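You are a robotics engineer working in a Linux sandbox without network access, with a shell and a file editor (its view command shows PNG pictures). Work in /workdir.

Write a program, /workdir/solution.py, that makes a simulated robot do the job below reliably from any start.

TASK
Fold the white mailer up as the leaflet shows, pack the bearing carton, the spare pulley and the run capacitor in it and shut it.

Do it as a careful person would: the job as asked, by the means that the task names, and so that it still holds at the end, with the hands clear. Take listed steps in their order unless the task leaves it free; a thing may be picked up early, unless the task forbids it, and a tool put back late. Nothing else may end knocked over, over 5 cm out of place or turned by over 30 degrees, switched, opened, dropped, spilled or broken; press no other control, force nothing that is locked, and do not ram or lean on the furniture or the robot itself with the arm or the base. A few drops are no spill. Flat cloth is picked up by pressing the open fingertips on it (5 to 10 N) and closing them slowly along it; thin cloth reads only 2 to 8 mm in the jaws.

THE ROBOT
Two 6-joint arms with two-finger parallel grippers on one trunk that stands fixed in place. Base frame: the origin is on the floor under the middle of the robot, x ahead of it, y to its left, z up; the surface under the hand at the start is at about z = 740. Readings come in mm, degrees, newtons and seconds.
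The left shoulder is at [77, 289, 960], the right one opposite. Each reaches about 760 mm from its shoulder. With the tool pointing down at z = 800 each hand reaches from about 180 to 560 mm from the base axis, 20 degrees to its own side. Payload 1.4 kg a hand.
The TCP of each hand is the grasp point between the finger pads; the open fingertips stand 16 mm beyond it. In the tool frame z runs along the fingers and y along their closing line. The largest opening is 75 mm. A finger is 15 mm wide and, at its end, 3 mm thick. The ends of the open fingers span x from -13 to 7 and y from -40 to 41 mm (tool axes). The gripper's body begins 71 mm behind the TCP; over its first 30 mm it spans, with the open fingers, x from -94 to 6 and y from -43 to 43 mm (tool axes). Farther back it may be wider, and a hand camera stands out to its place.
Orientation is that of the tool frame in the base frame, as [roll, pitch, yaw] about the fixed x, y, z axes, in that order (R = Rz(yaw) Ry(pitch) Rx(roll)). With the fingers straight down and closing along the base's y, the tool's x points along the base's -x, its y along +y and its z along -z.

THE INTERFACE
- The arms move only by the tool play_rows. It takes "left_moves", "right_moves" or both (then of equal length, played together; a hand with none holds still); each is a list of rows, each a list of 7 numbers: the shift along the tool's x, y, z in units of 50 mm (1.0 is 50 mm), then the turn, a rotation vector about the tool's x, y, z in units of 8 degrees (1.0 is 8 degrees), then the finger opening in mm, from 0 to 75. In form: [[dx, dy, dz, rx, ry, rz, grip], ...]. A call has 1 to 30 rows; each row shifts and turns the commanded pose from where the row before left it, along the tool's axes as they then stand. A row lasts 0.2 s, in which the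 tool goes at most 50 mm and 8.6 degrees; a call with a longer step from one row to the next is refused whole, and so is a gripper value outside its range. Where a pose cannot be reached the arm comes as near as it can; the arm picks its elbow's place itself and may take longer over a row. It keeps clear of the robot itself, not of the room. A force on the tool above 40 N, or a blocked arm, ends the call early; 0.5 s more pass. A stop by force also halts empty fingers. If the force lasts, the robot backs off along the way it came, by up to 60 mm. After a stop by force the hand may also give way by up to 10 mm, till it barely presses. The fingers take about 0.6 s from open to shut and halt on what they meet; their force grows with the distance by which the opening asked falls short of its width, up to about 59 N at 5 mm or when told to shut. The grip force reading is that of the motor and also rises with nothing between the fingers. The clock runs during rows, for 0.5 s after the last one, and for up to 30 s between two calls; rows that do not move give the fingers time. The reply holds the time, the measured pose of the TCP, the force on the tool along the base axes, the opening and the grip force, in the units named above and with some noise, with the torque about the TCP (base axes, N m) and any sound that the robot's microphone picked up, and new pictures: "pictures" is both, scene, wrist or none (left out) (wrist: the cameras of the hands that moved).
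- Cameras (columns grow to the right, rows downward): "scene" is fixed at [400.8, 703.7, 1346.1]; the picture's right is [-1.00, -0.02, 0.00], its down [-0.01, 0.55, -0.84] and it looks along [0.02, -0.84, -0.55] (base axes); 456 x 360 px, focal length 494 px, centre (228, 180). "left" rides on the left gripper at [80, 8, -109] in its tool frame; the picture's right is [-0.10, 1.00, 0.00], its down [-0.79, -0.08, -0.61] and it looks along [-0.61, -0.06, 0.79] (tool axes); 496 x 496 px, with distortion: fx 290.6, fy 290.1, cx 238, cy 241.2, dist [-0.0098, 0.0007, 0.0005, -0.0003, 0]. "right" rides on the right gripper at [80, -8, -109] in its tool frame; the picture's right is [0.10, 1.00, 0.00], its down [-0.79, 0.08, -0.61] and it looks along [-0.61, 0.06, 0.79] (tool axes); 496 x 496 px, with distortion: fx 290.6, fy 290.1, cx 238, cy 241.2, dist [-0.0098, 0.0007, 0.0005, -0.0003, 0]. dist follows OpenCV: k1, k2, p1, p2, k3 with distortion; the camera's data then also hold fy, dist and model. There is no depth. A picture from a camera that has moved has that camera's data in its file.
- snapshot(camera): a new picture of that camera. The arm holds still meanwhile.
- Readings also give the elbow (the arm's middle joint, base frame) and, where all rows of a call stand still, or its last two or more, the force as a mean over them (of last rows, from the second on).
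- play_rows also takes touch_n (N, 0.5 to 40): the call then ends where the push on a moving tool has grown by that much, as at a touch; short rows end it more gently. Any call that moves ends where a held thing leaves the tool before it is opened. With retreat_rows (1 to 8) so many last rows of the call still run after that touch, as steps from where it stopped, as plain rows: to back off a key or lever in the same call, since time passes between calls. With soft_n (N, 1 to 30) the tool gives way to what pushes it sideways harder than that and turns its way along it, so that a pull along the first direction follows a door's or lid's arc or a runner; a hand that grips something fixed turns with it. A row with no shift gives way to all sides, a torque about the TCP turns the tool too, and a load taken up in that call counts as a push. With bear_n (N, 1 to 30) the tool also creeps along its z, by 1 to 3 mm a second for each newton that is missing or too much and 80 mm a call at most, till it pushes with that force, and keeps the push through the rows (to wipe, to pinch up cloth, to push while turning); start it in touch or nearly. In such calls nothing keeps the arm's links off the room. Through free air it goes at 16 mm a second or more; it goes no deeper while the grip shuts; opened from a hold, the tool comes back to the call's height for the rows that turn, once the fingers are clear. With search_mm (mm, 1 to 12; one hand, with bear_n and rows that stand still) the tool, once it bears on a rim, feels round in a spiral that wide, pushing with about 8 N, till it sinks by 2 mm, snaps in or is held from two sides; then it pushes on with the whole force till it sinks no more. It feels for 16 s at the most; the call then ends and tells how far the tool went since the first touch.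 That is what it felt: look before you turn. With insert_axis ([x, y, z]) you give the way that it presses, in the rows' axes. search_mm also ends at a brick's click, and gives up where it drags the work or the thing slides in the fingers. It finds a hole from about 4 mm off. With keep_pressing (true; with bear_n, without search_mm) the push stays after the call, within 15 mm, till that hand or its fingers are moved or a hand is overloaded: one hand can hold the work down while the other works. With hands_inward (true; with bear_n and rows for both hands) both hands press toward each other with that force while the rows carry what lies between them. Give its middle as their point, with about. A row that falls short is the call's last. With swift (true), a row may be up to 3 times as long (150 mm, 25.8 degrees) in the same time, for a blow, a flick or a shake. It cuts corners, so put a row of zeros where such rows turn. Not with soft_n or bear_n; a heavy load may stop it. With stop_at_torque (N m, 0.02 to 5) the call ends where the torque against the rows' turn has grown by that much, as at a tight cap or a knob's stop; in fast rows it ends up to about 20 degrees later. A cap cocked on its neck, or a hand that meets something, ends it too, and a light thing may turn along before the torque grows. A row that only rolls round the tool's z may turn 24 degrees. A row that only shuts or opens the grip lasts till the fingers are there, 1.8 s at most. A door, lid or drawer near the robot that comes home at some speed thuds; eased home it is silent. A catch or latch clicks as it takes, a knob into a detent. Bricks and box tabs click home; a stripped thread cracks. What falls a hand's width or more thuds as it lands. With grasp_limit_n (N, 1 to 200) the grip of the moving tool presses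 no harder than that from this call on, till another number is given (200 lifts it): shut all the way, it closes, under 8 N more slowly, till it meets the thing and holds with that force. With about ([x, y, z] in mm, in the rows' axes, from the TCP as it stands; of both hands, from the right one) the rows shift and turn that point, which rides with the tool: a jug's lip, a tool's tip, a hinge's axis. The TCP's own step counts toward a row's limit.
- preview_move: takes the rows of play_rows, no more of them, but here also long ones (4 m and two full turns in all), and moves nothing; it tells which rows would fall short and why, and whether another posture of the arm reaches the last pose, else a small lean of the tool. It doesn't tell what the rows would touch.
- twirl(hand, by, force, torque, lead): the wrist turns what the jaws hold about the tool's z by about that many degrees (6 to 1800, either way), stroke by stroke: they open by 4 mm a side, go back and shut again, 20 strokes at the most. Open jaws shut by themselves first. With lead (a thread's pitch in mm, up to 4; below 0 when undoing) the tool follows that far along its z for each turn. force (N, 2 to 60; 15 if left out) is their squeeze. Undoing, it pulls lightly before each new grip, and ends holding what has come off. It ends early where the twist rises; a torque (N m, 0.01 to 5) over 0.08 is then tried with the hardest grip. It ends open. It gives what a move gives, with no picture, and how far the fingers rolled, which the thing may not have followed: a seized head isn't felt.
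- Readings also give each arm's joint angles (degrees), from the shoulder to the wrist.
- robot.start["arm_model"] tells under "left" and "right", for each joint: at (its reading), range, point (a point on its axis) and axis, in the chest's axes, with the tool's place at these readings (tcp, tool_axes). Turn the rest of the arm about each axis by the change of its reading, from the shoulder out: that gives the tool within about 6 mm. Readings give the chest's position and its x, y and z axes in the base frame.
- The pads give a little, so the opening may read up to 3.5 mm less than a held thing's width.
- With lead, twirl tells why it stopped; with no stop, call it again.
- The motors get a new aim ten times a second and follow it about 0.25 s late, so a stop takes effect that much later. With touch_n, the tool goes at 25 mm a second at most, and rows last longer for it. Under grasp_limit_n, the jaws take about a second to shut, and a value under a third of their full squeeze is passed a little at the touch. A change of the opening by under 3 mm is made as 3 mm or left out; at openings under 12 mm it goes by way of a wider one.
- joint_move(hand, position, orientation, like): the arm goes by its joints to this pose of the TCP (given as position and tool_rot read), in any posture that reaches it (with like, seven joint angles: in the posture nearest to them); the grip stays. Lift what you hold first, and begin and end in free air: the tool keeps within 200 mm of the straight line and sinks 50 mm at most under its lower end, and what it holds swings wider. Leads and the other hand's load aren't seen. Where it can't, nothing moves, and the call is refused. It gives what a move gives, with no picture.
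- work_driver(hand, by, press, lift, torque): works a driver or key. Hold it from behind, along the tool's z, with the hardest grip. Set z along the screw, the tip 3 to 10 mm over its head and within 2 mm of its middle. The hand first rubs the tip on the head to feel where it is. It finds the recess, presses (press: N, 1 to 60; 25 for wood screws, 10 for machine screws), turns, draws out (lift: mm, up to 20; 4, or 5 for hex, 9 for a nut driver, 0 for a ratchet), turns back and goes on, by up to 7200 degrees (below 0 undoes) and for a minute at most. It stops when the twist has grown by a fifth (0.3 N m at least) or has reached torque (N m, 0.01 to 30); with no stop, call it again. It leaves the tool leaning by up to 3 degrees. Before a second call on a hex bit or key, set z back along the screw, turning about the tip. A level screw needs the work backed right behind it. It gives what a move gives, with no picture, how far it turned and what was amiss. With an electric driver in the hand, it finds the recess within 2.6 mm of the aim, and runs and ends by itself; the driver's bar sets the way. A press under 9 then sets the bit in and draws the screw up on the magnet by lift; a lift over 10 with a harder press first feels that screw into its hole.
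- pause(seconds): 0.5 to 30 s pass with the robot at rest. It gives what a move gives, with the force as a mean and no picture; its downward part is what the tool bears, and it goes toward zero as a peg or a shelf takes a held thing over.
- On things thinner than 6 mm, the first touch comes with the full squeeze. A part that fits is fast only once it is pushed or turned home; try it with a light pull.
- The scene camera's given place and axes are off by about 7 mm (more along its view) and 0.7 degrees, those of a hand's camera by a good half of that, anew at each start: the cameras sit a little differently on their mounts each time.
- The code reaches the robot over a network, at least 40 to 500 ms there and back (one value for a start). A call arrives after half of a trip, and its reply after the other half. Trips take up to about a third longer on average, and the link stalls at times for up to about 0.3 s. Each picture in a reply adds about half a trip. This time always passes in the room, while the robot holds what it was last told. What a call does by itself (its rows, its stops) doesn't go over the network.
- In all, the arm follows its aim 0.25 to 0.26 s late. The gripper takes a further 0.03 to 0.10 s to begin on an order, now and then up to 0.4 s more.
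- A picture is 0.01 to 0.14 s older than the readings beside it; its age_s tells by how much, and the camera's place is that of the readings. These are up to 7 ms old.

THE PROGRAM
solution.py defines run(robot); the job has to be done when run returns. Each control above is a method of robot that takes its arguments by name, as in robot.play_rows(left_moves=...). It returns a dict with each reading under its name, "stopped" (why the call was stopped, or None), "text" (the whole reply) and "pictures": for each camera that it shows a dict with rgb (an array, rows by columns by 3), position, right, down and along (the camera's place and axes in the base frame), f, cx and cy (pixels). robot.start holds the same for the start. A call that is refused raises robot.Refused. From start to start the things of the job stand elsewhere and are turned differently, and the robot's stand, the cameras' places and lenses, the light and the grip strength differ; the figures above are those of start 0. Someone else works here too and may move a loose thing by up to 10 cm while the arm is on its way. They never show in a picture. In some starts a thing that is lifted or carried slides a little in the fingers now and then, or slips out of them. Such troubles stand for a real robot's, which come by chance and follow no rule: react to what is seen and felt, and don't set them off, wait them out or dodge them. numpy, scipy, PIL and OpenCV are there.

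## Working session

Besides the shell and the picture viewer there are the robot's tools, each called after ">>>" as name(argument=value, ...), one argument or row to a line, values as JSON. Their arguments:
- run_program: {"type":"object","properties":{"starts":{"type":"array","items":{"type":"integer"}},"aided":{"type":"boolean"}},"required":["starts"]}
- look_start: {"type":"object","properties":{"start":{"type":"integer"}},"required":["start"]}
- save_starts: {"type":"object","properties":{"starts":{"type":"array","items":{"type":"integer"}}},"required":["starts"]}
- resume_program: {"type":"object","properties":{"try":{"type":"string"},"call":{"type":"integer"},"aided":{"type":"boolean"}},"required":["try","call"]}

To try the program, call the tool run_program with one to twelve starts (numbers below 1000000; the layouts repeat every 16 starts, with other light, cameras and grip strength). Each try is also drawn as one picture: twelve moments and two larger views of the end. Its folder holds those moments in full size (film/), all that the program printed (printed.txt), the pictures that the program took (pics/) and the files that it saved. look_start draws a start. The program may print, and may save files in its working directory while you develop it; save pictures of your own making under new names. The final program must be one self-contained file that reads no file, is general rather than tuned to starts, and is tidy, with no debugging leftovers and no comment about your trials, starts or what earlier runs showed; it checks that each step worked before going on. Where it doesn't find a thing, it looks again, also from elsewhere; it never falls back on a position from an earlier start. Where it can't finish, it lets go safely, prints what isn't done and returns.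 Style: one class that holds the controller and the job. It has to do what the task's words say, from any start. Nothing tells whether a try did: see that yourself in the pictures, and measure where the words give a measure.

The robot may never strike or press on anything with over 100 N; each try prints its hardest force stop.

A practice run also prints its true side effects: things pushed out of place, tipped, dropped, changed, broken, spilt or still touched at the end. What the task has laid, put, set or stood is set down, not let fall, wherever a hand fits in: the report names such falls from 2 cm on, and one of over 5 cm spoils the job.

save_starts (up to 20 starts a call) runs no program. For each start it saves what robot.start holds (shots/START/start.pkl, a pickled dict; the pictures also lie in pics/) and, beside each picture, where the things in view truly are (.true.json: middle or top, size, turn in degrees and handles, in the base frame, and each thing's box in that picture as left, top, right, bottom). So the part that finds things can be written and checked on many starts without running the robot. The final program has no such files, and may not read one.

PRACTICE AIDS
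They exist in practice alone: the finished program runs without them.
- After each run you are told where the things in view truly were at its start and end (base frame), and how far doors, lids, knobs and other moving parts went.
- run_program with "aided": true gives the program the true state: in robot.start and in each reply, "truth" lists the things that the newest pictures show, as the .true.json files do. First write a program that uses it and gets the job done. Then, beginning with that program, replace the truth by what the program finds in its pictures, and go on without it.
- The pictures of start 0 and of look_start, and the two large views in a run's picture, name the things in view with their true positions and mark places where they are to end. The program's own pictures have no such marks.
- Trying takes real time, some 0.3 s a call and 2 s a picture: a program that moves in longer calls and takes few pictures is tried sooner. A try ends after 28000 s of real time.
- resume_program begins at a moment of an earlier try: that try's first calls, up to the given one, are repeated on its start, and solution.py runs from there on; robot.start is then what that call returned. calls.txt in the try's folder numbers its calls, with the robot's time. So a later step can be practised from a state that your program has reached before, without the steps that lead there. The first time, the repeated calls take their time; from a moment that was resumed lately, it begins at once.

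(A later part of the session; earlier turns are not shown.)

```bash
cd /workdir && sed -n 381,760p p/job.py
```

```text
            for i, key in enumerate(keys[6:12]):
                self.move(hand, [key], hold=1, grasp_limit_n=200)
                if i == 1 and self.shape['back'] != upright:
                    self.steady(holder, back=upright)
            self.seat_tabs(hand, *keys[12:])
            if self.clicks:
                self.latched.append(hand)
                self.clicks = 0
                self.shape.update(keys[-1].change, front=88, back=89)
                self.doubt.update(dict.fromkeys(keys[-1].change, 2))
                return
            self.move(hand, [keys[-2]._replace(p=keys[-2].p + outward * 50),
                             keys[6]._replace(p=keys[6].p + outward * 55, force=ZERO)], step=15)
        raise Stuck(f'the tabs of the {hand} wall do not catch')

    def seat_tabs(self, hand, shut, pressed, wide, above, over, on_top):
        """Squeeze a rolled side wall, stroke it down and press on its top, which makes its tabs click into the floor."""
        for _ in range(2):
            self.move(hand, [shut])
            if self.squeeze(hand, 200) < 5.5:
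                self.let_go(hand, [wide, above], step=15)
                raise Stuck(f'the {hand} flap did not roll over')
            self.squeeze(hand, 1)
            self.move(hand, [pressed], hold=4)
            if self.clicks > 1:
                break
            self.let_go(hand, [shut._replace(grip=18)], hold=1)
        self.let_go(hand, [wide, above, over], step=15, grasp_limit_n=200)
        self.move(hand, [on_top], hold=2)
        self.let_go(hand, [over], step=15)

    def holding_side(self, hand):
        def make(flip, spot, pitch):
            floor, centre = frame(self.shape, 'floor')
            key = key_at(floor @ (SIDE[hand] * 90, spot, 32) + centre,
                         axes(floor @ (0, sin(pitch), -cos(pitch)), flip * floor[:, 0]), 9, -UP * 8)
            return [backed(key, 55)._replace(grip=48), key]

        return Move(hand, make, [(-25, -5, 15), (0, 25, 55)], [f'{hand} {part}' for part in SIDE_PARTS])

    def open_ears(self):
        """The sides on which the front ear still stands out over a flat flap."""
        return [side for side in HANDS if self.shape[f'{side} front ear'] < 73 and self.shape[f'{side} outer'] < 25]

    def first_side(self):
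        """Fold a front ear in; once both are, raise the back wall and roll one side wall over the ears."""
        self.settle(WALLS)
        for side in self.open_ears():
            return self.fold_round(side, f'{side} front ear')
        holder = 'right' if self.shape['y'] < 0 else 'left'
        self.raise_back(holder)
        self.roll_side(OTHER[holder])

    def second_side(self):
        """Hold the mailer by its finished side wall and roll the other one."""
        holder = self.latched[0]
        if not self.squeezing[OTHER[holder]]:
            self.settle(WALLS)
            for side in self.open_ears():
                return self.fold_round(side, f'{side} front ear')
            self.watch(OTHER[holder])
        self.take(self.holding_side(holder), thickness=3 * CARD + 1)
        self.steady(holder)
        if self.squeezing[OTHER[holder]]:
            self.leave(OTHER[holder])
        self.watch(OTHER[holder])
        self.roll_side(OTHER[holder])
        self.leave(holder)
        self.expect({'lid': self.shape['lid']}, 6)
        self.observe(OTHER[holder])

    # ------------------------------------------------------------ packing

    def part_key(self, centre, across, pitch, grip):
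        """The jaws on both sides of a part that stands at a point, their tips just over what it stands on."""
        tool = axes(-UP, across) @ turn(-EY * pitch)
        corner = centre + cross(UP, across) * (14 - pitch / 3) + UP * (3.5 + 20 * max(0, -sin(pitch)))
        return key_at(corner, tool, grip, at=TIP + 10 * EX)

    def carrying(self, hand, part):
        half, slot = PARTS[part].half, PARTS[part].slot

        def make(flip, pitch, back):
            centre, R, _ = self.lying(part)
            pick = self.part_key(centre - UP * half[2], R @ turn(UP * flip[0]) @ EX, pitch, OPEN)._replace(touch=(part, 'table'))
            floor, middle = frame(self.shape, 'floor')
            put = self.part_key(floor @ (*slot, CARD / 2) + middle, flip[1] * floor[:, 0], pitch + back, 2 * half[0] + 6)
            put = put._replace(touch=('floor', *PARTS), force=-UP * 2)
            return [backed(pick, 40, 45), pick, backed(pick, 0, 90), backed(put, 0, 85), backed(put, 0, 40), put]

        return Move(hand, make, [(-10, 15, 45), (-12, 0, 12)], flips=[(a, s) for a in PARTS[part].turns for s in (1, -1)])

    def pick_up(self, move, part, least):
        """Shut the jaws on a part, at least so wide, at a move's second waypoint; returns the move's waypoints."""
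        hover, pick, *keys = move.make(*self.approach(move))
        self.expect({}, 0)
        self.move(move.hand, [backed(pick, 10, 25), pick], step=12, hold=1)
        if not least - 6 < self.squeeze(move.hand, 30) < 2 * PARTS[part].half[0] + 3:
            self.let_go(move.hand, [pick, pick, hover], step=15)
            raise Stuck(f'the {part} was not caught')
        return hover, pick, *keys

    def carry(self, move, part):
        """Take a part and set it down in the mailer."""
        hand, width = move.hand, 2 * PARTS[part].half[0]
        hover, pick, lifted, over, _, put = self.pick_up(move, part, width)
        self.move(hand, [lifted._replace(grip=width)], step=15)
        del self.blocks[part]
        try:
            if self.gap(hand) > width - 8:
                self.travel(hand, over._replace(grip=width))
        except Stuck:
            self.move(hand, [lifted, pick._replace(grip=width)])
            self.let_go(hand, [pick, pick, hover], step=15)
            raise
        if self.gap(hand) < width - 8:
            self.let_go(hand, [self.key[hand]._replace(grip=OPEN)], step=15)
            raise Stuck(f'the {part} slipped out')
        self.move(hand, [put], hold=2)
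        if self.gap(hand) > width - 8:
            self.packed.append(part)
        self.let_go(hand, [put._replace(force=ZERO)] * 3 + [over], step=12)
        self.observe(hand)

    def dragging(self, hand, thing, goal):
        """Drawing the middle of a part's or a panel's top to a point."""
        def make(flip, roll, far, near):
            if thing in PANELS:
                top = self.on(thing, (*PANELS[thing].outline.mean(0), CARD / 2))
            else:
                top = self.lying(thing)[0] + UP * PARTS[thing].half[2]
            shift, keys = goal - top, []
            for t in np.linspace(0, 1, 4):
                ahead = unit((top + shift * t - SHOULDER[hand]) * (1, 1, 0))
                lean = far + (near - far) * t
                tool = axes(ahead * sin(lean) - UP * cos(lean), cross(UP, ahead)) @ turn(UP * roll)
                corner = TIP - EX * 10 * np.clip(tool[2, 0] * 4, -1, 1)
                pull = unit(shift) * (1, 1, 0)
                keys.append(key_at(top + shift * t + pull * 8 + UP, tool, 0, -UP * 5 + pull * 2 * (t > 0), corner))
            return [backed(keys[0], 20, 40)._replace(grip=30), *keys, backed(keys[-1], 20, 40)._replace(grip=30)]

        return Move(hand, make, [(-55, 0, 55), (0, 22, 31), (0, 22, 31)], (thing, 'table'), (1,))

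    def draw_along(self, move):
        """Draw a thing along the table with the fingertips pressed on its top; returns the hand that did."""
        hand, keys = move.hand, move.make(*self.approach(move))
        self.expect({}, 0)
        self.move(hand, [backed(keys[1], 0, 8), keys[1]], hold=1)
        start = self.here(hand).p - keys[1].p
        self.move(hand, keys[2:-1], hold=1)
        lag = (keys[-2].p + start - self.here(hand).p) * (1, 1, 0)
        if 6 < np.linalg.norm(lag) < 45:
            self.move(hand, [keys[-2]._replace(p=keys[-2].p + lag)], hold=1)
        self.let_go(hand, [backed(keys[-2]), keys[-1]], step=15)
        return hand

    def fetching(self, hand, part, goal):
        """Taking a far part by its near end, with the fingers leaning, and pulling it to a point."""
        model = PARTS[part]

        def make(flip, pitch, twist, short):
            centre, R, _ = self.lying(part)
            across = R @ turn(UP * (flip + twist)) @ EX
            pick = self.part_key(centre - UP * model.half[2] + cross(UP, across) * short, across, pitch, OPEN)
            put = pick._replace(p=pick.p + (goal - centre) * (1, 1, 0))
            return [backed(pick, 40, 45), pick, backed(put, 0, 2)._replace(grip=2 * model.half[0]), put, backed(put, 40, 45)]

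        ranges = [(0, 35, 52), (-24, 0, 24), (0, 0, 7 if model.round else model.body[1] - 3)]
        return Move(hand, make, ranges, (part, 'table'), range(0, 360, 45 if model.round else 90))

    def drag(self, part, goal, least=-np.inf):
        """Move a part along the table, with a fingertip or else between the jaws, if there is so much room to."""
        _, room, move = self.easiest(lambda hand: self.dragging(hand, part, goal + UP * PARTS[part].half[2]))
        _, far_room, far_move = self.easiest(lambda hand: self.fetching(hand, part, goal)) if room < 3 else (0, room, None)
        if max(room, far_room) < least:
            return False
        if room >= far_room:
            hand = self.draw_along(self.make_way(move))
        else:
            hand, (_, _, pulled, put, last) = far_move.hand, self.pick_up(self.make_way(far_move), part, 2 * PARTS[part].body[1])
            self.move(hand, [pulled], hold=1)
            self.let_go(hand, [put, put, last], step=15)
        self.blocks[part] = goal, *self.blocks[part][1:]
        self.cramped = [(move, place) for move, place in self.cramped if part not in move.touch]
        self.observe(hand)
        return True

    def lying(self, part):
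        if part not in self.blocks:
            raise Stuck(f'the {part} is not where it was')
        return self.blocks[part]

    def free_spots(self, part, stage, place):
        """Spots to which a part can be dragged straight, out of the mailer's way to a place; the handiest first."""
        room, start = self.room, self.lying(part)[0]
        spots = grid(start, room.R, 360, 15).reshape(-1, 3)
        x, y, _ = ((spots - room.origin) @ room.R).T
        spots = spots[(x > room.left + 45) & (x < room.right - 45) & (y > room.front + 42) & (y < room.back - 45)]
        others = np.array([self.blocks[name][0] for name in PARTS if name in self.blocks and name != part] + [ZERO])

        def gaps(points):
            return np.minimum(cdist(points, others).min(1) - 32, panel_gaps(self.shape, points).min(0))

        free = (gaps(spots) > 55) & (self.way_gaps(stage, place[None], spots)[0] > 58) & (np.linalg.norm(spots - start, axis=1) > 25)
        for t in np.linspace(0.1, 0.9, 9):
            free &= gaps(start + (spots - start) * t) > min(36, gaps(start[None])[0])
        return sorted(spots[free], key=lambda spot: 3 * max(reach(spot), 500) + np.linalg.norm(spot - start))

    def pack(self):
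        """Put the nearest part in the mailer, or first draw it to where a hand can take it."""
        def build(hand):
            return self.carrying(hand, part)

        self.settle(LID)
        part = min(sorted(set(PARTS) - set(self.packed)), key=lambda name: reach(self.blocks[name][0]) if name in self.blocks else np.inf)
        block = self.lying(part)
        if self.inside(block[0]):
            self.packed.append(part)
            del self.blocks[part]
            return
        _, room, move = self.easiest(build)
        if room > 2:
            return self.carry(self.make_way(move), part)
        spots, tried = self.free_spots(part, LID, self.spot()), []
        while spots and len(tried) < 5 and (not tried or min(tried)[0][1] < 3):
            self.blocks[part] = spots[0], *block[1:]
            tried.append((self.easiest(build)[:2], tuple(spots[0])))
            spots = [spot for spot in spots if np.linalg.norm(spot - spots[0]) > 50]
        self.blocks[part] = block
        if not tried:
            raise Stuck(f'there is no free place for the {part}')
        self.drag(part, np.array(min(tried)[1]))

    def all_inside(self):
        """Look into the mailer from above.  A part that is not seen in it, but is on the table, counts as not packed."""
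        views = self.look_over(self.on('floor', ZERO), 0, 0)
        seen = find_parts(views, self.shape, self.room, PARTS)
        hidden = [part for part in PARTS if part not in seen or not self.inside(seen[part][0])]
        self.packed = [part for part in PARTS if part not in hidden]
        self.search()
        for part in hidden:
            if part not in self.blocks or self.inside(self.blocks[part][0]):
                self.blocks.pop(part, None)
                self.packed.append(part)
        return len(self.packed) == len(PARTS)

    def inside(self, point):
        floor, middle = frame(self.shape, 'floor')
        return (np.abs((point - middle) @ floor)[:2] < (75, 48)).all()

    # ------------------------------------------------------------ the lid

    def holding_lid(self, hand, bend):
        """Taking the upright lid by its tuck flap, and bending that forward by an angle."""
        s = SIDE[hand]

        def make(flip, spot, slant, back):
            now = self.shape['lid'], self.shape['tuck']
            keys = [self.grip_key('tuck', (s * spot, 268), 90 - s * slant, flip, 3, {'lid': a, 'tuck': b})
                    for a, b in (np.linspace(now, (back, bend), 6) if bend else [now, (0, 0)])]
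            return [backed(keys[0], 55)._replace(grip=48), *keys]

        return Move(hand, make, [(-20, 25, 50), (-30, 20, 90), (0, 3, 10)], ('tuck',))

    def fork_key(self, flip, spot, nod, lid, tuck, far, push, pinch=False):
        """The front finger on the tuck flap, so far from its crease; the rear finger behind the lid, or pinching it."""
        floor, change = frame(self.shape, 'floor')[0], {'lid': lid, 'tuck': tuck}
        on_tuck = self.on('tuck', (spot, 237 + far, -1.5), change)
        line = (self.on('lid', (spot, 201, -1.5), change) - on_tuck) @ floor
        lean, grip = (np.degrees(np.arctan2(line[2], line[1])), np.linalg.norm(line)) if pinch else (0, OPEN)
        tool = axes(floor @ (sin(nod), sin(lean) * cos(nod), -cos(lean) * cos(nod)), floor @ (0, cos(lean), sin(lean)) * flip)
        force = -UP if pinch else frame(self.shaped(change), 'tuck')[0][:, 2]
        return key_at(on_tuck, tool, grip, force * push, TIP - (8 * np.clip(nod / 10, -1, 1) * flip, flip * grip / 2, 0), change)

    def tucking(self, hand, shut):
        """Pushing the tuck flap down with a fingertip; to shut, also pinching it to the lid, steering it in and pressing."""
        def make(flip, spot, nod):
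            lid, tuck = self.shape['lid'], self.shape['tuck']
            give_way = np.clip(72 - tuck, 8, 25)
            keys = [self.fork_key(flip, spot, nod, lid + give_way * a, tuck + (110 - tuck) * b, 35 if shut else far, push)
                    for a, b, far, push in ((0, 0, 49, 0.5), (0.5, 0.25, 50, 1.5), (0.85, 0.5, 49, 2.5), (1, 0.75, 46, 3), (1, 1, 43, 3))]
            if not shut:
                return [backed(keys[0], 0, 30), *keys, *keys[-2:0:-1], backed(keys[0], 0, 30)]
            tool, at = keys[0].R, keys[0].at * (1, -1, 1)
            keys += [self.fork_key(flip, spot, nod, a, b, 35, 3, True)
                     for a, b in ((max(lid + give_way + 4, 26), 113), (46, 115), (59, 116), (70, 112))]
            keys += [key_at(self.on('lid', (spot, 203, -1.5), {'lid': a}), tool, OPEN, -UP * push, at, {'lid': a, 'tuck': 180 - a})
                     for a, push in ((73, 3), (90, 5), (90, 12))]
            return [backed(keys[0], 0, 30), *keys, backed(keys[-1], 0, 80)]

        return Move(hand, make, [(-35, 0, 35), (-45, 0, 45)], ('tuck', 'lid'))

    def shut_lid(self):
        """Fold the wings in, bend the tuck flap, and bring the lid down with the flap inside the front wall."""
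        self.settle(LID)
        for side in HANDS[::-1]:
            if self.shape[f'{side} wing'] < 86:
                return self.fold_round(side, f'{side} wing')
        if self.shape['tuck'] < 30:
            move = self.easier(lambda hand: self.holding_lid(hand, 90))
            keys = self.take(move, 'lid', 'tuck')
            self.move(move.hand, keys[1:], hold=2)
            self.move(move.hand, [key for key in keys[::-1] if key.change['tuck'] >= 35])
            self.expect(self.key[move.hand].change, 12)
            self.leave(move.hand)
        else:
            shut = self.shape['tuck'] > 53
            move = self.easier(lambda hand: self.tucking(hand, shut))
            keys = move.make(*self.approach(move, 'lid', 'tuck'))
            self.expect({'lid': 80, 'tuck': 90} if shut else {'lid': self.shape['lid'] + 3, 'tuck': self.shape['tuck'] + 10}, 30 if shut else 12)
            for key in keys[1:]:
                self.move(move.hand, [key], hold=1, grasp_limit_n=200)
        self.observe(move.hand, 'lid', *['tuck'] * (not self.shape['lid'] > 70))

    # ------------------------------------------------------------ the job

    def hands_off(self):
        """Let go of whatever is held and draw both hands back from the card."""
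        for hand in HANDS:
            if self.squeezing[hand] or self.clearance(hand, self.key[hand], NOTHING) < 5:
                self.leave(hand, max(40, min(OPEN, self.gap(hand) + 10)))
        self.shape['tilt'] = 0.0
        if not self.latched and self.shape['back'] > 60:
            self.expect({'back': 50}, 18)

    def repeat(self, what, done, step, tries):
        """Do a step until it is seen to be done; after any trouble, let go and look afresh."""
        why, self.cramped, unsure = 'it does not stay', [], False
        for _ in range(tries):
            try:
                if unsure:
                    self.look_afresh()
                    unsure = False
                if done():
                    return
                step()
            except Stuck as trouble:
                why, unsure = trouble, True
                self.trouble(what, trouble)
        if not done():
            raise Stuck(f'could not {what}: {why}')

    def look_afresh(self):
        self.hands_off()
        self.expect(self.place(), 15)
        hand = min(HANDS, key=lambda hand: np.linalg.norm(self.key[hand].p - self.middle()))
        self.watch(OTHER[hand])
        self.go_look(hand, self.middle() + UP * 30, self.random.uniform(15, 40), self.random.uniform(-25, 25), 0, 380)
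        self.observe(hand)

    def trouble(self, what, trouble):
        print(f'Trying again to {what}: {trouble}.')

    def work(self):
        self.repeat('raise the front wall', lambda: self.shape['front'] > 82.5, self.raise_front, 22)
        for side in HANDS:
            self.repeat(f'fold the {side} back ear', lambda: self.shape[f'{side} back ear'] > 79,
                        lambda: self.fold_lying(f'{side} back ear'), 20)
        self.repeat('tilt the back wall up', lambda: self.shape['back'] > 34 and not self.shape['tipped'], self.tilt_back, 7)
        self.repeat('make the first side wall', lambda: len(self.latched) > 0, self.first_side, 11)
        self.repeat('make the second side wall', lambda: len(self.latched) > 1, self.second_side, 7)
        self.repeat('pack the parts', lambda: len(self.packed) == len(PARTS) and self.all_inside(), self.pack, 18)
        self.repeat('shut the lid', lambda: self.shape['lid'] > 85, self.shut_lid, 15)

    def run(self):
        try:
            self.survey()
            self.work()
            print('The mailer is folded, packed and shut.')
        except Stuck as trouble:
            print(f'Not done: {trouble}.  Packed so far: {", ".join(self.packed) or "nothing"}; the mailer is not shut.')
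        try:
            self.hands_off()
            for hand in HANDS:
                self.watch(hand)
        except Stuck as trouble:
            print(f'The hands are not quite clear: {trouble}.')
```

```bash
cd /workdir && cat p/look.py; cat p/off.py | sed -n 1,75p; cat w/dryall.py w/dry.py; cat p/xall.py p/mk.sh
```

```text
    # ------------------------------------------------------------ looking

    def view(self, camera, spread, picture=None):
        """A new picture (or the given one) from a camera whose pose is known to within a spread."""
        if picture is None:
            self.call('snapshot', camera=camera)
            picture = self.reply['pictures'][camera]
        q, pose = None, self.scene
        if camera in HANDS:
            tool = camera_axes(picture) @ self.mount[camera][1].T
            q = joints(camera, picture['position'] - tool @ self.mount[camera][0], tool)[0]
            pose = camera_pose(camera, q, self.error[camera], self.mount[camera])
        balls = [arm_balls(hand, *self.here(hand)[:2], self.gap(hand)) for hand in HANDS]
        balls += [body_balls(hand, self.read_joints(hand)) for hand in HANDS]
        return make_view(camera, picture, q, *pose, spread, np.vstack(balls), self.tint[camera])

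    def go_look(self, hand, target, pitch, side, roll=0, distance=330, heading=None, avoid=NOTHING):
        """Point the hand's camera at a target, about as given: leaning ahead and to the left, and rolled."""
        if heading is None:
            heading = np.degrees(np.arctan2(*(target - SHOULDER[hand])[1::-1]))

        def make(flip, pitch, side, roll, distance):
            aimed = turn(UP * heading) @ turn(-EY * pitch) @ turn(EX * side) @ axes(-UP, EY)
            key = key_at(target - aimed[:, 2] * distance, aimed @ turn(UP * roll) @ turn(EY * 20), OPEN, at=CAMERA)
            return [key, backed(key, -25, -10)]

        ranges = [(pitch - 30, pitch, pitch + 40), (side - 25, side, side + 25), (roll - 60, roll, roll + 60),
                  (distance - 50, distance, distance + 120)]
        self.travel(hand, make(*self.choose(Move(hand, make, ranges, flips=(1,)), avoid))[0])

    def middle(self):
        return self.on('floor', (0, 25, 0))

    def watch(self, hand, avoid=NOTHING):
        """Take the hand out of the way, to its own side, and keep its camera on the mailer."""
        moved = self.watching[hand] is None or np.linalg.norm(self.watching[hand] - self.middle()) > 50
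        if moved or self.clearance(hand, self.key[hand], avoid) < 12:
            try:
                self.go_look(hand, self.middle() + UP * 30, 15, SIDE[hand] * 45, 0, 500, 0, avoid)
            except Stuck:
                self.go_look(hand, SHOULDER[hand] + (330, -SIDE[hand] * 30, -220), 0, 0, 0, 440, 0)
            self.watching[hand] = self.middle()

    def expect(self, change, spread):
        """Note what a move should have done to the mailer, and how far that may be off."""
        self.shape.update(change)
        self.doubt.update({name: max(spread * (0.35 if name == 'yaw' else 1), self.doubt[name]) for name in change})
        self.seen_from = dict.fromkeys(HANDS)

    def observe(self, hand, *needed):
        """Look at the mailer, if need be from several sides, until its place and the named creases are known."""
        other = 'scene' if self.squeezing[OTHER[hand]] else OTHER[hand]
        views = [self.view(hand, (0.6, 0.15)), self.view(other, (2.5, 0.4))]
        fixed = [f'{side} {part}' for side in self.latched for part in SIDE_PARTS]
        least = {**{name: 1 if name in fixed or abs(self.shape[name]) < 3 else 2.4 for name in CREASES}, 'x': 7, 'y': 7, 'yaw': 2.5}
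        spread = {name: max(self.doubt[name], least.get(name, 0.01)) for name in FLAT}
        for attempt, (pitch, side) in enumerate([(30, 0), (20, 35 * SIDE[hand]), (20, -30 * SIDE[hand]), (0, 0)]):
            fit = recognise(views, self.shape, spread, fixed)
            known = all(fit.doubt[name] < {'yaw': 0.8}.get(name, 3.2) and name not in fit.lost for name in (*PLACE, *needed))
            surprising = any(abs(fit.shape[name] - self.shape[name]) > 2.5 * spread[name] + 4 for name in (*PLACE, *CREASES))
            known &= attempt > 1 or not (surprising or fit.found < 0.55 or fit.shape['tipped'] != self.shape['tipped'])
            if fit.found > 0.42 and (known or attempt == 3):
                self.shape, self.doubt = {**fit.shape, 'tilt': 0.0}, fit.doubt
                self.seen_from[hand] = self.key[hand]
                self.follow_parts(fit.views)
                return fit.views
            if attempt < 3:
                self.go_look(hand, self.middle() + UP * 30, pitch, side, 0, 330 if fit.found > 0.55 else 420)
                views = [self.view(hand, (0.6, 0.15)), *views[:3]]
        raise Stuck('the mailer is not recognised')

    def approach(self, move, *needed):
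        """Go to the first waypoint of a move and make sure of the mailer from there; returns the move's values."""
        hand = move.hand
        for _ in range(3):
            values = self.choose(move)
            first, second = move.make(*values)[:2]
            self.travel(hand, first)
            seen = self.seen_from[hand]
            if seen is None or np.linalg.norm(seen.p - first.p) > 60 or any(self.doubt[name] > 3.2 for name in needed):
                self.observe(hand, *needed)
            keys = move.make(*values)
            if np.linalg.norm(keys[1].p - second.p) < 12 and np.linalg.norm(turn_of(keys[1].R.T @ second.R)) < 10:
                if np.linalg.norm(keys[0].p - self.key[hand].p) > 3:
                    self.travel(hand, keys[0])
                return values
        raise Stuck('the mailer does not keep still')

    def note_part(self, part, centre, yaw, *_):
        """Note where a part lies, unless another is known to lie there; of turns that look alike, keep to the known one."""
        if part in self.blocks:
            alike = np.diff(PARTS[part].turns)[0]
            yaw -= alike * np.round((yaw - turn_of(self.blocks[part][1])[2]) / alike)
        if all(np.linalg.norm(self.blocks[other][0] - centre) > 28 for other in PARTS if other in self.blocks and other != part):
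            self.blocks[part] = centre, turn(UP * yaw), PARTS[part].half

    def follow_parts(self, views):
        """Bring the places of the parts up to date; one that is not seen where it lay is forgotten, and looked for."""
        masks = [part_mask(view, self.shape) for view in views]
        for part in PARTS:
            if part in self.blocks:
                quality, weight, centre, yaw = fit_part(views, masks, self.shape, part, self.blocks[part][0])
                rivals = (fit_part(views, masks, self.shape, other, centre)[0] for other in PARTS if other != part)
                if weight > 0.45 and (quality < 0.7 or quality < max(rivals)):
                    del self.blocks[part]
                elif weight > 0.3 and quality > 0.78:
                    self.note_part(part, centre, yaw)
        missing = [part for part in PARTS if part not in self.blocks and part not in self.packed]
        if missing:
            for part, pose in find_parts(views, self.shape, self.room, missing).items():
                self.note_part(part, *pose)

    def search(self):
        """Look over the table and into the mailer for the parts whose places are not known."""
        room = self.room
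        looks = [(room.origin + room.R @ (x, room.front + y, 0), 27) for x, y in ((-270, 230), (-430, 300), (150, 150))]
        for target, pitch in (looks[0], (self.on('floor', ZERO), 0), *looks[1:]):
            if all(part in self.blocks or part in self.packed for part in PARTS):
                return
            self.follow_parts(self.look_over(target, pitch + self.random.uniform(-7, 7), self.random.uniform(-15, 15)))

    def look_over(self, target, pitch, side):
        """Pictures of a place on the table, from the nearer hand and from the fixed camera."""
        hand = min(HANDS, key=lambda hand: np.linalg.norm(target - SHOULDER[hand]))
        self.watch(OTHER[hand])
        self.go_look(hand, target, pitch, side, 0, 330 + 2.5 * pitch)
        return [self.view(hand, (1, 0.2)), self.view('scene', (2.5, 0.4))]

    def find_blank(self):
        """Find the flat mailer anywhere in reach."""
        views = [self.view(camera, (8, 3), picture) for camera, picture in self.robot.start['pictures'].items()]
        anywhere = {**FLAT, 'x': 370, 'y': -100, 'yaw': -90}, {**dict.fromkeys(FLAT, 0.01), 'x': 130, 'y': 150, 'yaw': 100}
        for hand, y in (('right', -200), ('left', 150), ('right', 0), (None, 0)):
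            fits = sorted((locate([view], *anywhere) for view in views), key=lambda fit: -fit.score)
            if fits[0].found > 0.65 and fits[0].score > 35:
                self.shape = fits[0].shape
                self.note_room([fit for fit in fits if fit.found > 0.55 and fit.score > 15])
                return
            if hand:
                self.go_look(hand, np.array([400, y, TABLE]), 20, 0, 0, 420)
                views = [self.view(hand, (8, 3)), self.view('scene', (8, 3))]
        raise Stuck('the mailer is nowhere to be seen')

    def sight(self, camera, fits):
        """Add a picture of the flat mailer to the fits, if it shows enough of it."""
        view = self.view(camera, (7, 0.7) if camera == 'scene' else (8, 3))
        for spread in (16, 50):
            fit = locate([view], self.shape, {**dict.fromkeys(FLAT, 0.01), 'x': spread, 'y': spread, 'yaw': spread / 4})
            if fit.found > 0.6 and fit.score > 15:
                self.tint[camera] += np.median(view.warmth[(card_mask(fit.views[0], fit.shape) > 0) & (view.card > 0.5)]) / 2
                view.strengths.clear()
                fits.append(fit)
                self.shape = fit.shape if spread > 16 else self.shape
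                return

    def survey(self):
        """Look at the flat mailer from many postures: that tells the arms' errors, and shows the table and the parts."""
        self.find_blank()
        for _ in range(3):
            fits = []
            self.watch('left')
            for hand in ('right', 'left'):
                for pitch, side, roll in SURVEY:
                    try:
                        self.go_look(hand, self.middle(), pitch, side, roll, 280)
                    except Stuck:
                        continue
                    self.sight(hand, fits)
                if fits:
                    self.note_room(fits)
                self.watch(hand)
            for camera in (*HANDS, 'scene'):
                self.sight(camera, fits)
            errors, scene, shape, misses = calibrate([sighting(fit) for fit in fits], self.mount, self.scene, self.shape)
            cameras = [fit.views[0].camera for fit in fits]
            if min(map(cameras.count, HANDS)) > 4 and np.sort(misses)[-2] < 5:
                break
        else:
            raise Stuck('the arms cannot be calibrated')
        self.error, self.scene, self.shape = errors, scene, shape
        self.key = {hand: self.here(hand) for hand in HANDS}
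        self.note_room(fits)
        self.observe('left')
        self.search()

    def note_room(self, fits):
        """Find the free part of the table; what lies behind it and to its right counts as walls."""
        views, (floor, centre) = [copy(fit.views[0]) for fit in fits], frame(self.shape, 'floor')
        for view, fit in zip(views, fits):
            t, R = sighting(fit)[2:4]
            view.t, view.R = floor @ t + centre, floor @ R
        room = self.room = find_room(views, self.shape)
        for name, low, high in (('leaflet', (room.board - 10, room.back + 10, 0), (room.right, room.back + 200, 300)),
                                ('beside', (room.right + 5, room.front + 130, -300), (room.right + 600, room.back + 200, 280))):
            self.blocks[name] = room.origin + room.R @ np.add(low, high) / 2, room.R, np.subtract(high, low) / 2
import sys,os,time,glob
exec(''.join(open('/workdir/p/'+f).read() for f in('base.py','sight.py','ctl.py','look.py','job.py','dev.py')))
def truth(k):
    T={}
    for f in glob.glob(f'/workdir/shots/{k}/**/*.true.json',recursive=True): T.update(things(json.load(open(f))))
    return T
def start(k): return pickle.load(open(f'/workdir/shots/{k}/start.pkl','rb'))
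class Off(Dev):
    """runs the planners without a robot: moves are taken as done"""
    def __init__(s,k,quiet=False,routes=True):
        s.quiet=quiet; s.routes=routes; s.n=0; s.t0=time.time(); s.seen=[]; s.rooms=[]; s.notes=[]; s.plans=[]; s.arrows=[]; s.T={}; s.pics=[]
        if isinstance(k,(str,dict)): s.load(k); s.reply={}; return
        MailerJob.__init__(s,SimpleNamespace(start=start(k))); T=truth(k); s.shape=true_shape(T,FLAT,(0,0,0)); s.shape.update(dict.fromkeys(CREASES,0.0))
        s.true_room(k,T)
        for n in PARTS: s.note_part(n,np.r_[T[n]['centre'][:2],TABLE+PARTS[n].half[2]],T[n]['yaw'])
        for h in HANDS: s.watch(h)
    def true_room(s,k,T):
        r=Room(*pickle.load(open('/workdir/w/rooms.pkl','rb'))[k]); r=r._replace(right=min(r.right,r.left+975))
        global find_room
        old=find_room; find_room=lambda *a: r; s.note_room([]); find_room=old
    def say(s,*a):
        if not s.quiet: print(*a)
    def keep(s): pass
    def trouble(s,what,t): s.say('TROUBLE',what,t); s.notes.append(f'TROUBLE {what}: {t}')
    def here(s,hand,grip=None): return s.key[hand] if grip is None else MailerJob.here(s,hand,grip)
    def play(s,hand,path,again=0,**o):
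        s.key[hand]=path[-1]; s.watching[hand]=None; s.n+=1+len(path)//31; return True
    def route(s,hand,goal): return super().route(hand,goal) if s.routes else [goal._replace(force=ZERO,change={},touch=())]
    def squeeze(s,hand,f):
        name=sys._getframe(1).f_code.co_name; s.n+=2
        g={'prise':63,'pick_up':2*PARTS[sys._getframe(1).f_locals.get('part','spare pulley')].half[0]-1.5,'seat_tabs':9,'carry':sys._getframe(1).f_locals.get('width',0)-1.5,'take':sys._getframe(1).f_locals.get('thickness',3)}.get(name,3)
        s.key[hand]=s.key[hand]._replace(grip=g); s.squeezing[hand]=True; s.clicks+=2; return g
    def gap(s,hand): return s.key[hand].grip
    def expect(s,change,spread):
        name=sys._getframe(1).f_code.co_name; change=dict(change)
        if name=='fold_lying':
            for f,a in change.items():
                if a>0: change[f]=(28 if a<27 else 62 if f=='front' else 81)
        if name=='tilt_back': change['back']=0.59*sys._getframe(1).f_locals['keys'][-1].change['back']-14
        if name=='raise_front': change.update(front=86)
        if name=='slide':
            for t in np.linspace(0,1,12):
                sh={**s.shape,**{k:s.shape[k]+(change[k]-s.shape[k])*t for k in PLACE}}
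                for n in PARTS:
                    if n in s.blocks and panel_gaps(sh,s.blocks[n][0][None]).min()<28 and 'plough '+n not in s.notes: s.notes.append('plough '+n)
        if name=='fold_round': change={k:94 if 'wing' in k else 85 if 'ear' in k else v for k,v in change.items()}
        if name=='shut_lid': change={k:(91 if v==80 else v) if k=='lid' else v if v==90 else 56 if s.shape['tuck']>30 else 40 for k,v in change.items()}
        super().expect(change,spread)
    def observe(s,hand,*needed):
        s.doubt=dict.fromkeys(FLAT,1.0); s.seen_from[hand]=s.key[hand]; s.n+=2; s.seen.append((dict(s.key),dict(s.shape)))
    def search(s): pass
    def all_inside(s): s.look_over(s.on('floor',ZERO),0,0); return True
    def view(s,*a): return None
    def look_over(s,*a): return MailerJob.look_over(s,*a)
    def slide(s,place): s.notes.append('slide'+str(np.round(place).astype(int).tolist()).replace(' ','')); s.plans.append(s.shaped(dict(zip(PLACE,place)))); super().slide(place)
    def drag(s,part,goal,*x):
        a=s.blocks[part][0]; s.notes.append(f'drag {part[0]} {reach(a):.0f}>{reach(goal):.0f}'); s.arrows.append((a,goal)); r=super().drag(part,goal,*x); s.notes[-1]+='' if r else 'NO'; return r
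    def why(s,move,values):
        hand=move.hand
        for k in move.make(*values):
            b=arm_balls(hand,k.p,k.R,k.grip); P,r=b[:,:3],b[:,3]; card=panel_gaps(s.shaped(k.change),P)-r; t=P[:,2]-r-TABLE; touch=(*move.touch,*k.touch)
            for n in touch:
                if n=='table' or n in INDEX: (t if n=='table' else card[INDEX[n]])[:FINGERS]=99
            i,j=np.unravel_index(card.argmin(),card.shape); q,room=s.aim(hand,k); o=s.arm(OTHER[hand])
            G={f'{short(list(PANELS)[i])}/b{j-FINGERS}':card.min(),'table':t.min(),'plank':(block_gaps(P,*PLANK)-r).min()-8,'arm':(cdist(P,o[:,:3])-r[:,None]-o[:,3]).min()-25,**{n[:4]:(block_gaps(P,*B)-r).min() for n,B in s.blocks.items() if n not in touch}}
            if room<3 or min(G.values())<3: print('    ',q.round(),f'room {room:.0f}',{n:round(g) for n,g in G.items() if g<6})
    def choose(s,move,avoid=NOTHING):
        name=move.make.__qualname__.split('.')[1]; other=np.vstack([s.arm(OTHER[move.hand]),avoid]); best=s.plan(move,other=other)
        if best[1]<2: best=min(best,s.plan(move,300,other))
        if name=='go_look' and best[1]<0 and len(avoid): s.notes.append('farpark'); raise Stuck('park')
        if name!='go_look' or best[1]<0: s.rooms.append((move.hand[0]+':'+name,round(best[1])))
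        if name!='go_look': s.say('  plan',move.hand[0],name,np.array(best[:2]),best[2][0],np.array(best[2][1:]))
        if best[1]<1 and not s.quiet: s.why(move,best[2])
        if best[1]<0 and name!='go_look':
            if move.touch: s.cramped.append((move,s.spot()))
exec(open('/workdir/p/off.py').read())
from multiprocessing import Pool
def one(k):
    c=Off(k,True,'r' in sys.argv[2:]); c0=Off(k,True,False); end='ok'
    try: c.work()
    except Stuck as e: end='STUCK '+str(e)
    print(k,end,c.n,' '.join(c.notes),'|',' '.join(f'{n}{r}' for n,r in c.rooms if r<3),flush=True)
    return plan_view(c0,c.plans[:2],str(k),extra=c.arrows)
with Pool(2) as p: mosaic(p.map(one,eval(sys.argv[1]),1),4)
exec(open('/workdir/p/off.py').read())
k=int(sys.argv[1]); c=Off(k)
try: c.work()
except Stuck as e: print('STUCK',e)
print(c.notes,c.n,time.time()-c.t0)
def exp(c):
    c.survey(); c.work(); c.say('DONE'); c.hands_off()
    for h in HANDS: c.watch(h)
cd /workdir; cat p/base.py p/sight.py p/ctl.py p/look.py p/job.py p/dev.py "$@" > solution.py; python3 -m py_compile solution.py
```

```bash
cd /workdir && sed -i "s/if name=='tilt_back': change/if name=='bend_back': change/" p/off.py && time python3 w/dryall.py "range(16)"
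```

```text
0 ok 334 drag s 597>648 TROUBLE fold the right back ear: no room pinching slide[364,-165,-136] slide[388,-150,-96] drag r 634>497 | r:overbending2 r:pinching-2
1 ok 354 drag s 549>615 drag r 691>658 drag r 658>602 slide[364,-180,-140] slide[388,-165,-96] drag r 602>505 | l:fetching1
3 ok 332 drag s 696>644 slide[364,-165,-136] slide[372,-150,-92] drag r 521>517 | 
2 ok 369 TROUBLE raise the front wall: no room pinching drag b 537>607 slide[356,-180,-118] drag s 656>583 slide[356,-150,-124] slide[388,-150,-96] drag b 607>513 drag r 629>554 | r:pinching-2
5 ok 346 drag s 589>641 slide[356,-165,-128] drag b 586>654 slide[388,-135,-96] drag b 654>498 | 
4 ok 424 slide[348,75,-52] TROUBLE fold the left back ear: no room pinching slide[348,45,-52] slide[364,150,-48] drag b 417>498 slide[404,180,-72] TROUBLE make the first side wall: no room rolling slide[380,180,-76] TROUBLE make the first side wall: no room rolling drag s 428>459 slide[396,195,-80] slide[396,135,-84] | r:pinching0 r:rolling-7 r:rolling-6
6 ok 334 drag s 651>565 slide[364,-180,-140] slide[380,-165,-96] drag r 555>516 drag b 639>500 | r:fetching1
7 ok 331 drag s 707>541 drag b 740>636 slide[388,-150,-96] drag r 578>490 | r:fetching2
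8 ok 349 slide[364,-135,-128] TROUBLE tilt the back wall up: no room lifting slide[364,-105,-124] drag b 387>491 slide[388,150,-84] drag r 330>411 drag r 411>431 | r:pinching1 r:pinching1 r:lifting-3
9 ok 367 drag b 703>658 drag b 658>509 drag s 714>622 slide[364,-180,-140] drag b 509>548 slide[388,-150,-96] drag r 637>518 | 
11 ok 329 slide[348,-165,-124] slide[388,-150,-96] drag r 548>454 | r:lifting2 r:lifting0
10 ok 349 drag b 672>631 slide[364,-180,-140] slide[364,-150,-92] drag r 627>502 drag r 502>507 | r:pinching1 r:pinching1
13 ok 327 drag s 658>626 slide[364,-180,-140] slide[380,-150,-92] drag r 581>522 | 
12 ok 345 slide[340,0,-61] drag s 428>478 slide[364,150,-48] drag b 383>458 slide[396,195,-80] slide[396,135,-84] | l:pinching2 l:pinching2
14 ok 357 drag s 698>501 slide[340,-180,-148] TROUBLE fold the right back ear: no room pinching drag b 538>558 slide[348,-135,-128] slide[388,-150,-96] drag r 618>500 | r:pinching0 r:lifting1 r:lifting1
15 ok 347 slide[332,60,-73] slide[364,150,-48] drag r 364>345 slide[388,195,-80] slide[396,135,-84] | l:pinching1 l:pinching1 l:lifting1
real	5m25.179s
user	10m31.614s
sys	0m9.555s
```

```bash
cd /workdir && cat p/dev.py; cat w/s.sh; cat w/ears.py; cat w/t6.py
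```

```text
import sys, pickle, json, traceback, time
np.set_printoptions(precision=1, suppress=True, linewidth=200)
def things(t):
    if isinstance(t, dict): t = t.get('things', t)
    return {x['name'].replace('white mailer ', ''): x for x in t or []}
TNAME = {'front': 'front wall', 'back': 'back wall', 'lid': 'lid', 'tuck': 'tuck flap'}
for _s in HANDS:
    TNAME.update({f'{_s} front ear': f'{_s} front ear', f'{_s} back ear': f'{_s} back ear', f'{_s} outer': f'{_s} outer wall', f'{_s} top': f'{_s} wall top', f'{_s} inner': f'{_s} inner wall', f'{_s} wing': f'{_s} lid wing'})
def short(n): return ''.join(w[0] for w in n.split()) if ' ' in n else n
def true_shape(T,shape,ref):
    shape={**FLAT,**shape}
    for n,t in TNAME.items():
        if t in T: shape[n]=T[t]['now']
    zs=[T[t]['pivot'][2] for t in ('front wall','left outer wall','right outer wall') if t in T]
    if zs: shape['tipped']=float(min(zs)>756)
    R = turn(UP * ref[2]); cal = lambda p: R @ np.array(p, float) + (*ref[:2], 0); A, B = [], []
    for n, t in TNAME.items():
        if t in T:
            Rs, ts = frame({**shape, 'x': 0, 'y': 0, 'yaw': 0, 'tilt': 0}, n); P = PANELS[n]
            mid = np.r_[P.hinge[:2] + np.abs(cross(P.out, UP))[:2] * (P.outline.min(0) + P.outline.max(0)) / 2, 0]
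            if 'wing' not in n and 'ear' not in n: A.append((Rs @ mid + ts)[:2]); B.append(cal(T[t]['pivot'])[:2])
    if len(A)>2:
        A, B = np.array(A) @ (1, 1j), np.array(B) @ (1, 1j); r = np.sum((B - B.mean()) * np.conj(A - A.mean())); r /= abs(r); c = B.mean() - r * A.mean()
        shape.update(x=c.real, y=c.imag, yaw=np.degrees(np.angle(r)))
    return shape
class Dev(MailerJob):
    SKIP = ('cramped', 'play', 'settle', 'cpu', 'robot', 'reply', 'out', 'T', 'pics', 't0')
    def __init__(self, robot):
        self.n = 0; self.out = open('out.txt', 'w', buffering=1); self.ref = None; self.T = {}; self.pics = []; self.t0 = time.time(); self.marks = 0
        if len(robot.start.get('pictures') or ()) < 3: self.robot, self.reply = robot, robot.start
        else: super().__init__(robot)
    def resume(self, run, n): self.load(f'/workdir/runs/{run}/st{n}.pkl'); self.n = n
    def resume_ob(self, run, n):
        d = pickle.load(open(f'/workdir/runs/{run}/ob{n}.pkl', 'rb')); self.load(d['before']); self.shape = {**FLAT, **d['after']}; self.doubt = dict.fromkeys(FLAT, 1.0); self.n = n
    def tell(self, label, cams=('left', 'right', 'scene')):
        self.T = {}
        for cam in cams: self.call('snapshot', camera=cam)
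        t = true_shape(self.T, self.shape, self.ref); z = {short(k): round(self.T[TNAME[k]]['pivot'][2] - 741.5) for k in ('left outer', 'right outer', 'front', 'back') if TNAME[k] in self.T}
        self.say('  T', self.n, label, np.array([t[k] for k in PLACE]).round().astype(int), ' '.join(f'{short(k)}={t[k]:.0f}' for k in CREASES if TNAME[k] in self.T and abs(t[k]) > 2.5 and k.split()[0] not in self.latched), z)
    def say(self, *a): print(*a, file=self.out)
    def state(self): return {k: (v if k not in ('key', 'seen_from') else {h: x and tuple(x) for h, x in v.items()}) if k != 'room' else v and tuple(v) for k, v in self.__dict__.items() if k not in self.SKIP}
    def keep(self): pickle.dump(self.state(), open(f'st{self.n}.pkl', 'wb'))
    def load(self, f):
        self.__dict__.update(pickle.load(open(f, 'rb')) if isinstance(f, str) else f); self.room = self.room and Room(*self.room)
        self.shape = {**FLAT, **self.shape}; self.doubt = {**FLAT, **self.doubt}; self.cramped = []
        for k in ('key', 'seen_from'): setattr(self, k, {h: x and Key(*x) for h, x in getattr(self, k).items()})
    def call(self, control, **a):
        t = time.time(); self.cpu = getattr(self, 'cpu', 0)
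        if t - self.t0 > 7000: raise TimeoutError
        try: super().call(control, **a); self.cpu += time.time() - t
        except Stuck as e: self.say('REFUSED', self.n, e); raise
        finally: self.n += 1
        if control == 'snapshot': self.T.update(things(self.reply.get('truth'))); return
        txt = [l for l in self.reply['text'].split('\n') if not l.startswith(('left_', 'right_', 'time', 'chest', 'left joints', 'right joints', 'stops so far'))]
        if txt: self.say('TXT', self.n, ' '.join(txt)[:170])
    def choose(self, move, avoid=NOTHING):
        name = move.make.__qualname__.split('.')[1]; v = super().choose(move, avoid)
        if name != 'go_look':
            keys = move.make(*v); o = self.arm(OTHER[move.hand])
            self.say('  plan', move.hand[0], name, f'q{min(self.aim(move.hand, k)[1] for k in keys):.0f} gap{min(self.clearance(move.hand, k, o, move.touch) for k in keys):.0f}', v[0], np.array(v[1:]).round())
        return v
    def search(self):
        if not all(p in self.blocks or p in self.packed for p in PARTS):
            self.T = {}; self.pics = []; before = pickle.loads(pickle.dumps(self.state())); miss = [p[:3] for p in PARTS if p not in self.blocks and p not in self.packed]
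            try: super().search()
            finally: self.say('  SEARCH', self.n, miss, len(self.pics), self.parts()); pickle.dump(dict(pics=self.pics, T=self.T, before=before), open(f'se{self.n}.pkl', 'wb'))
    def look_over(self, *a):
        n = len(self.pics); v = super().look_over(*a)
        if sys._getframe(1).f_code.co_name == 'all_inside':
            pickle.dump(dict(pics=self.pics[n:], T=self.T, before=self.state()), open(f'in{self.n}.pkl', 'wb')); self.say('  INSIDE', self.n, {p[:3]: round(x[2], 2) for p, x in find_parts(v, self.shape, self.room, PARTS).items()})
        return v
    def squeeze(self, hand, force):
        g = super().squeeze(hand, force); self.gaps = getattr(self, 'gaps', []) + [round(g)]; return g
    def off(self, hand):
        k, h = self.key[hand], self.here(hand); F = frame(self.shape, 'floor')[0]; c = frame(self.shape, 'floor')[1] - UP * CARD / 2
        tips = [(h.p + h.R @ (TIP + s * EY * self.gap(hand) / 2) - c) @ F for s in (1, -1)]
        self.say('   at', self.n, *tips, 'turn', turn_of(h.R @ k.R.T) @ F, 'F', np.array(self.reply[hand + '_ft_force']) @ F, 'gap', self.gap(hand))
    def slide(self, place): self.say('  SLIDE', self.n, np.round(place)); super().slide(place)
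    def drag(self, part, goal, *a): self.say('  DRAG', self.n, part, self.blocks[part][0][:2].round(), goal[:2].round()); return super().drag(part, goal, *a)
    def view(self, camera, spread, picture=None):
        v = super().view(camera, spread, picture); self.pics.append(dict(n=self.n, camera=camera, lens=v.lens, q=v.q, t=v.t, R=v.R, spread=spread, tint=self.tint[camera], arms={h: (*self.here(h)[:2], self.gap(h), self.read_joints(h)) for h in HANDS})); return v
    def repeat(self, what, done, step, tries):
        def marked():
            self.keep(); self.say(f'== {self.n} {what} ({time.time()-self.t0:.0f}s)'); step()
        super().repeat(what, done, marked, tries)
    def trouble(self, what, trouble): self.say('TROUBLE', self.n, what, trouble)
    def survey(self):
        try: super().survey()
        finally:
            if self.ref is None: pickle.dump(dict(pics=self.pics, T=self.T), open('survey.pkl', 'wb'))
        self.say('SURVEY', self.n, np.array([*self.place().values()]), 'ref', self.ref, 'room', round(turn_of(self.room.R)[2]), np.array(self.room[2:]), self.parts(), f'{time.time()-self.t0:.0f}s'); self.keep()
    def parts(self):
        out = []
        for n in PARTS:
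            if n in self.T and n not in self.packed:
                c = turn(UP * self.ref[2]) @ self.T[n]['centre'] + (*self.ref[:2], 0); m = 180 if n[0] == 'r' else 90
                if n not in self.blocks: out.append(n[:3] + '?'); continue
                e = np.linalg.norm((self.blocks[n][0] - c)[:2]); a = 0 if n[0] == 's' else (turn_of(self.blocks[n][1])[2] - self.T[n]['yaw'] - self.ref[2] + m / 2) % m - m / 2
                if e > 8 or abs(a) > 10: out.append(f'{n[:3]}:{e:.0f}/{a:.0f}')
        return ' '.join(out)
    def observe(self, hand, *needed):
        if self.ref is None:
            pickle.dump(dict(pics=self.pics, T=self.T), open('survey.pkl', 'wb'))
            t = true_shape(self.T, FLAT, (0, 0, 0)); d = self.shape['yaw'] - t['yaw']
            self.ref = np.r_[np.array([self.shape['x'], self.shape['y']]) - turn(UP * d)[:2, :2] @ (t['x'], t['y']), d] if self.T else np.zeros(3)
        self.T = {}; self.pics = []; before = self.state(); before = pickle.loads(pickle.dumps(before)); n0 = self.n
        try: return super().observe(hand, *needed)
        finally:
            t = true_shape(self.T, self.shape, self.ref); s = self.shape
            pickle.dump(dict(pics=self.pics, T=self.T, before=before, after=dict(s), needed=needed), open(f'ob{self.n}.pkl', 'wb'))
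            bad = ' '.join(f'{short(k)}:{wrap(s[k]-t[k]):.0f}' for k in FLAT if abs(wrap(s[k] - t[k])) > (0.5 if k == 'tipped' else 1.5 if k == 'yaw' else 3.5 if k in PLACE else 4.5) and not (k.split()[0] in self.latched and 'wing' not in k))
            self.say('#', self.n, hand[0], len(self.pics), np.array([t[k] for k in PLACE]).round().astype(int), ' '.join(f'{short(k)}={t[k]:.0f}' for k in CREASES if abs(t[k]) > 2.5 and not (k.split()[0] in self.latched and 'wing' not in k)) + ' TIPPED' * int(t['tipped']), '!! ' * bool(bad) + bad, self.parts(), 'g' + str(self.gaps) if getattr(self, 'gaps', 0) else ''); self.gaps = []
def run(robot):
    c = Dev(robot)
    try: exp(c)
    except Stuck as e: c.say('STUCK', e)
    except Exception: c.say(traceback.format_exc()[-700:])
    c.keep(); c.say('END', c.n, f'{time.time()-c.t0:.0f}s, in calls {c.cpu:.0f}s')
# s.sh run from to [width]
sed 's/  */ /g; s/\[ /[/g; s/\.\([] ]\)/\1/g; s,\.0\b,,g; s/ (the readings.*//; s/; the commanded.*//; s/the force on the tool passed its limit at//; s/stopped in row/row/; s/ hand)/)/; s/front=/f=/; s/back=/b=/' /workdir/runs/$1/out.txt | awk -v a=$2 -v b=$3 '{if($2+0>0 && $1!="plan")n=$2+0; if(n>=a && n<=b) print}' | grep -v '^==' | cut -c1-${4:-150}
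import sys,re,glob
for d in sorted(glob.glob(f'/workdir/runs/{sys.argv[1]}*')):
    out={}; what=None; mark=''
    for l in open(d+'/out.txt'):
        if l.startswith('=='):
            what={'raise the front':'front','fold the left':'lbe','fold the right':'rbe','tilt the back':'back'}.get(' '.join(l.split()[2:5])); cur=out.setdefault(what,[]); cur.append(['',''])
        elif what:
            if l.startswith('TXT') and 'left the tool' not in l: cur[-1][1]+='F' if 'force on' in l else 'B' if 'blocked' in l else 'R' if 'reach' in l else '?'
            elif 'SLIDE' in l: cur[-1][1]+='s'
            elif 'TROUBLE' in l: cur[-1][1]+='T'
            elif 'plan' in l and 'overb' in l: cur[-1][1]+='o'
            elif l.startswith('#'):
                m=re.search(rf' {what}=(-?\d+)',l.split('!!')[0]); cur[-1][0]=m[1] if m else '0'
    print(d.split('/')[-1][4:],' | '.join(f"{k} "+' '.join(a+b[:4] for a,b in v) for k,v in out.items() if k))
exec(open('/workdir/p/off.py').read())
# show the fit of observe pickles: run n [n..]
run=sys.argv[1]; ims=[]; S=Off(sorted(glob.glob(f'/workdir/runs/{run}/st*.pkl'))[0],True)
for n in sys.argv[2:]:
    D=pickle.load(open(f'/workdir/runs/{run}/ob{n}.pkl','rb')); V=[view_of(p) for p in D['pics']]
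    f=refine(V,D['after'],D['after'],{k:.3 for k in FLAT}); print(n,[v.camera for v in V],round(f.score),round(f.found,2),f.lost,{short(k):round(v) for k,v in D['before']['shape'].items() if abs(v)>3},{short(k):round(v) for k,v in D['after'].items() if abs(v)>3})
    ims+=[overlay(v,D['after'],1.0) for v in f.views]
mosaic(ims,3 if len(ims)>4 else 2)
```

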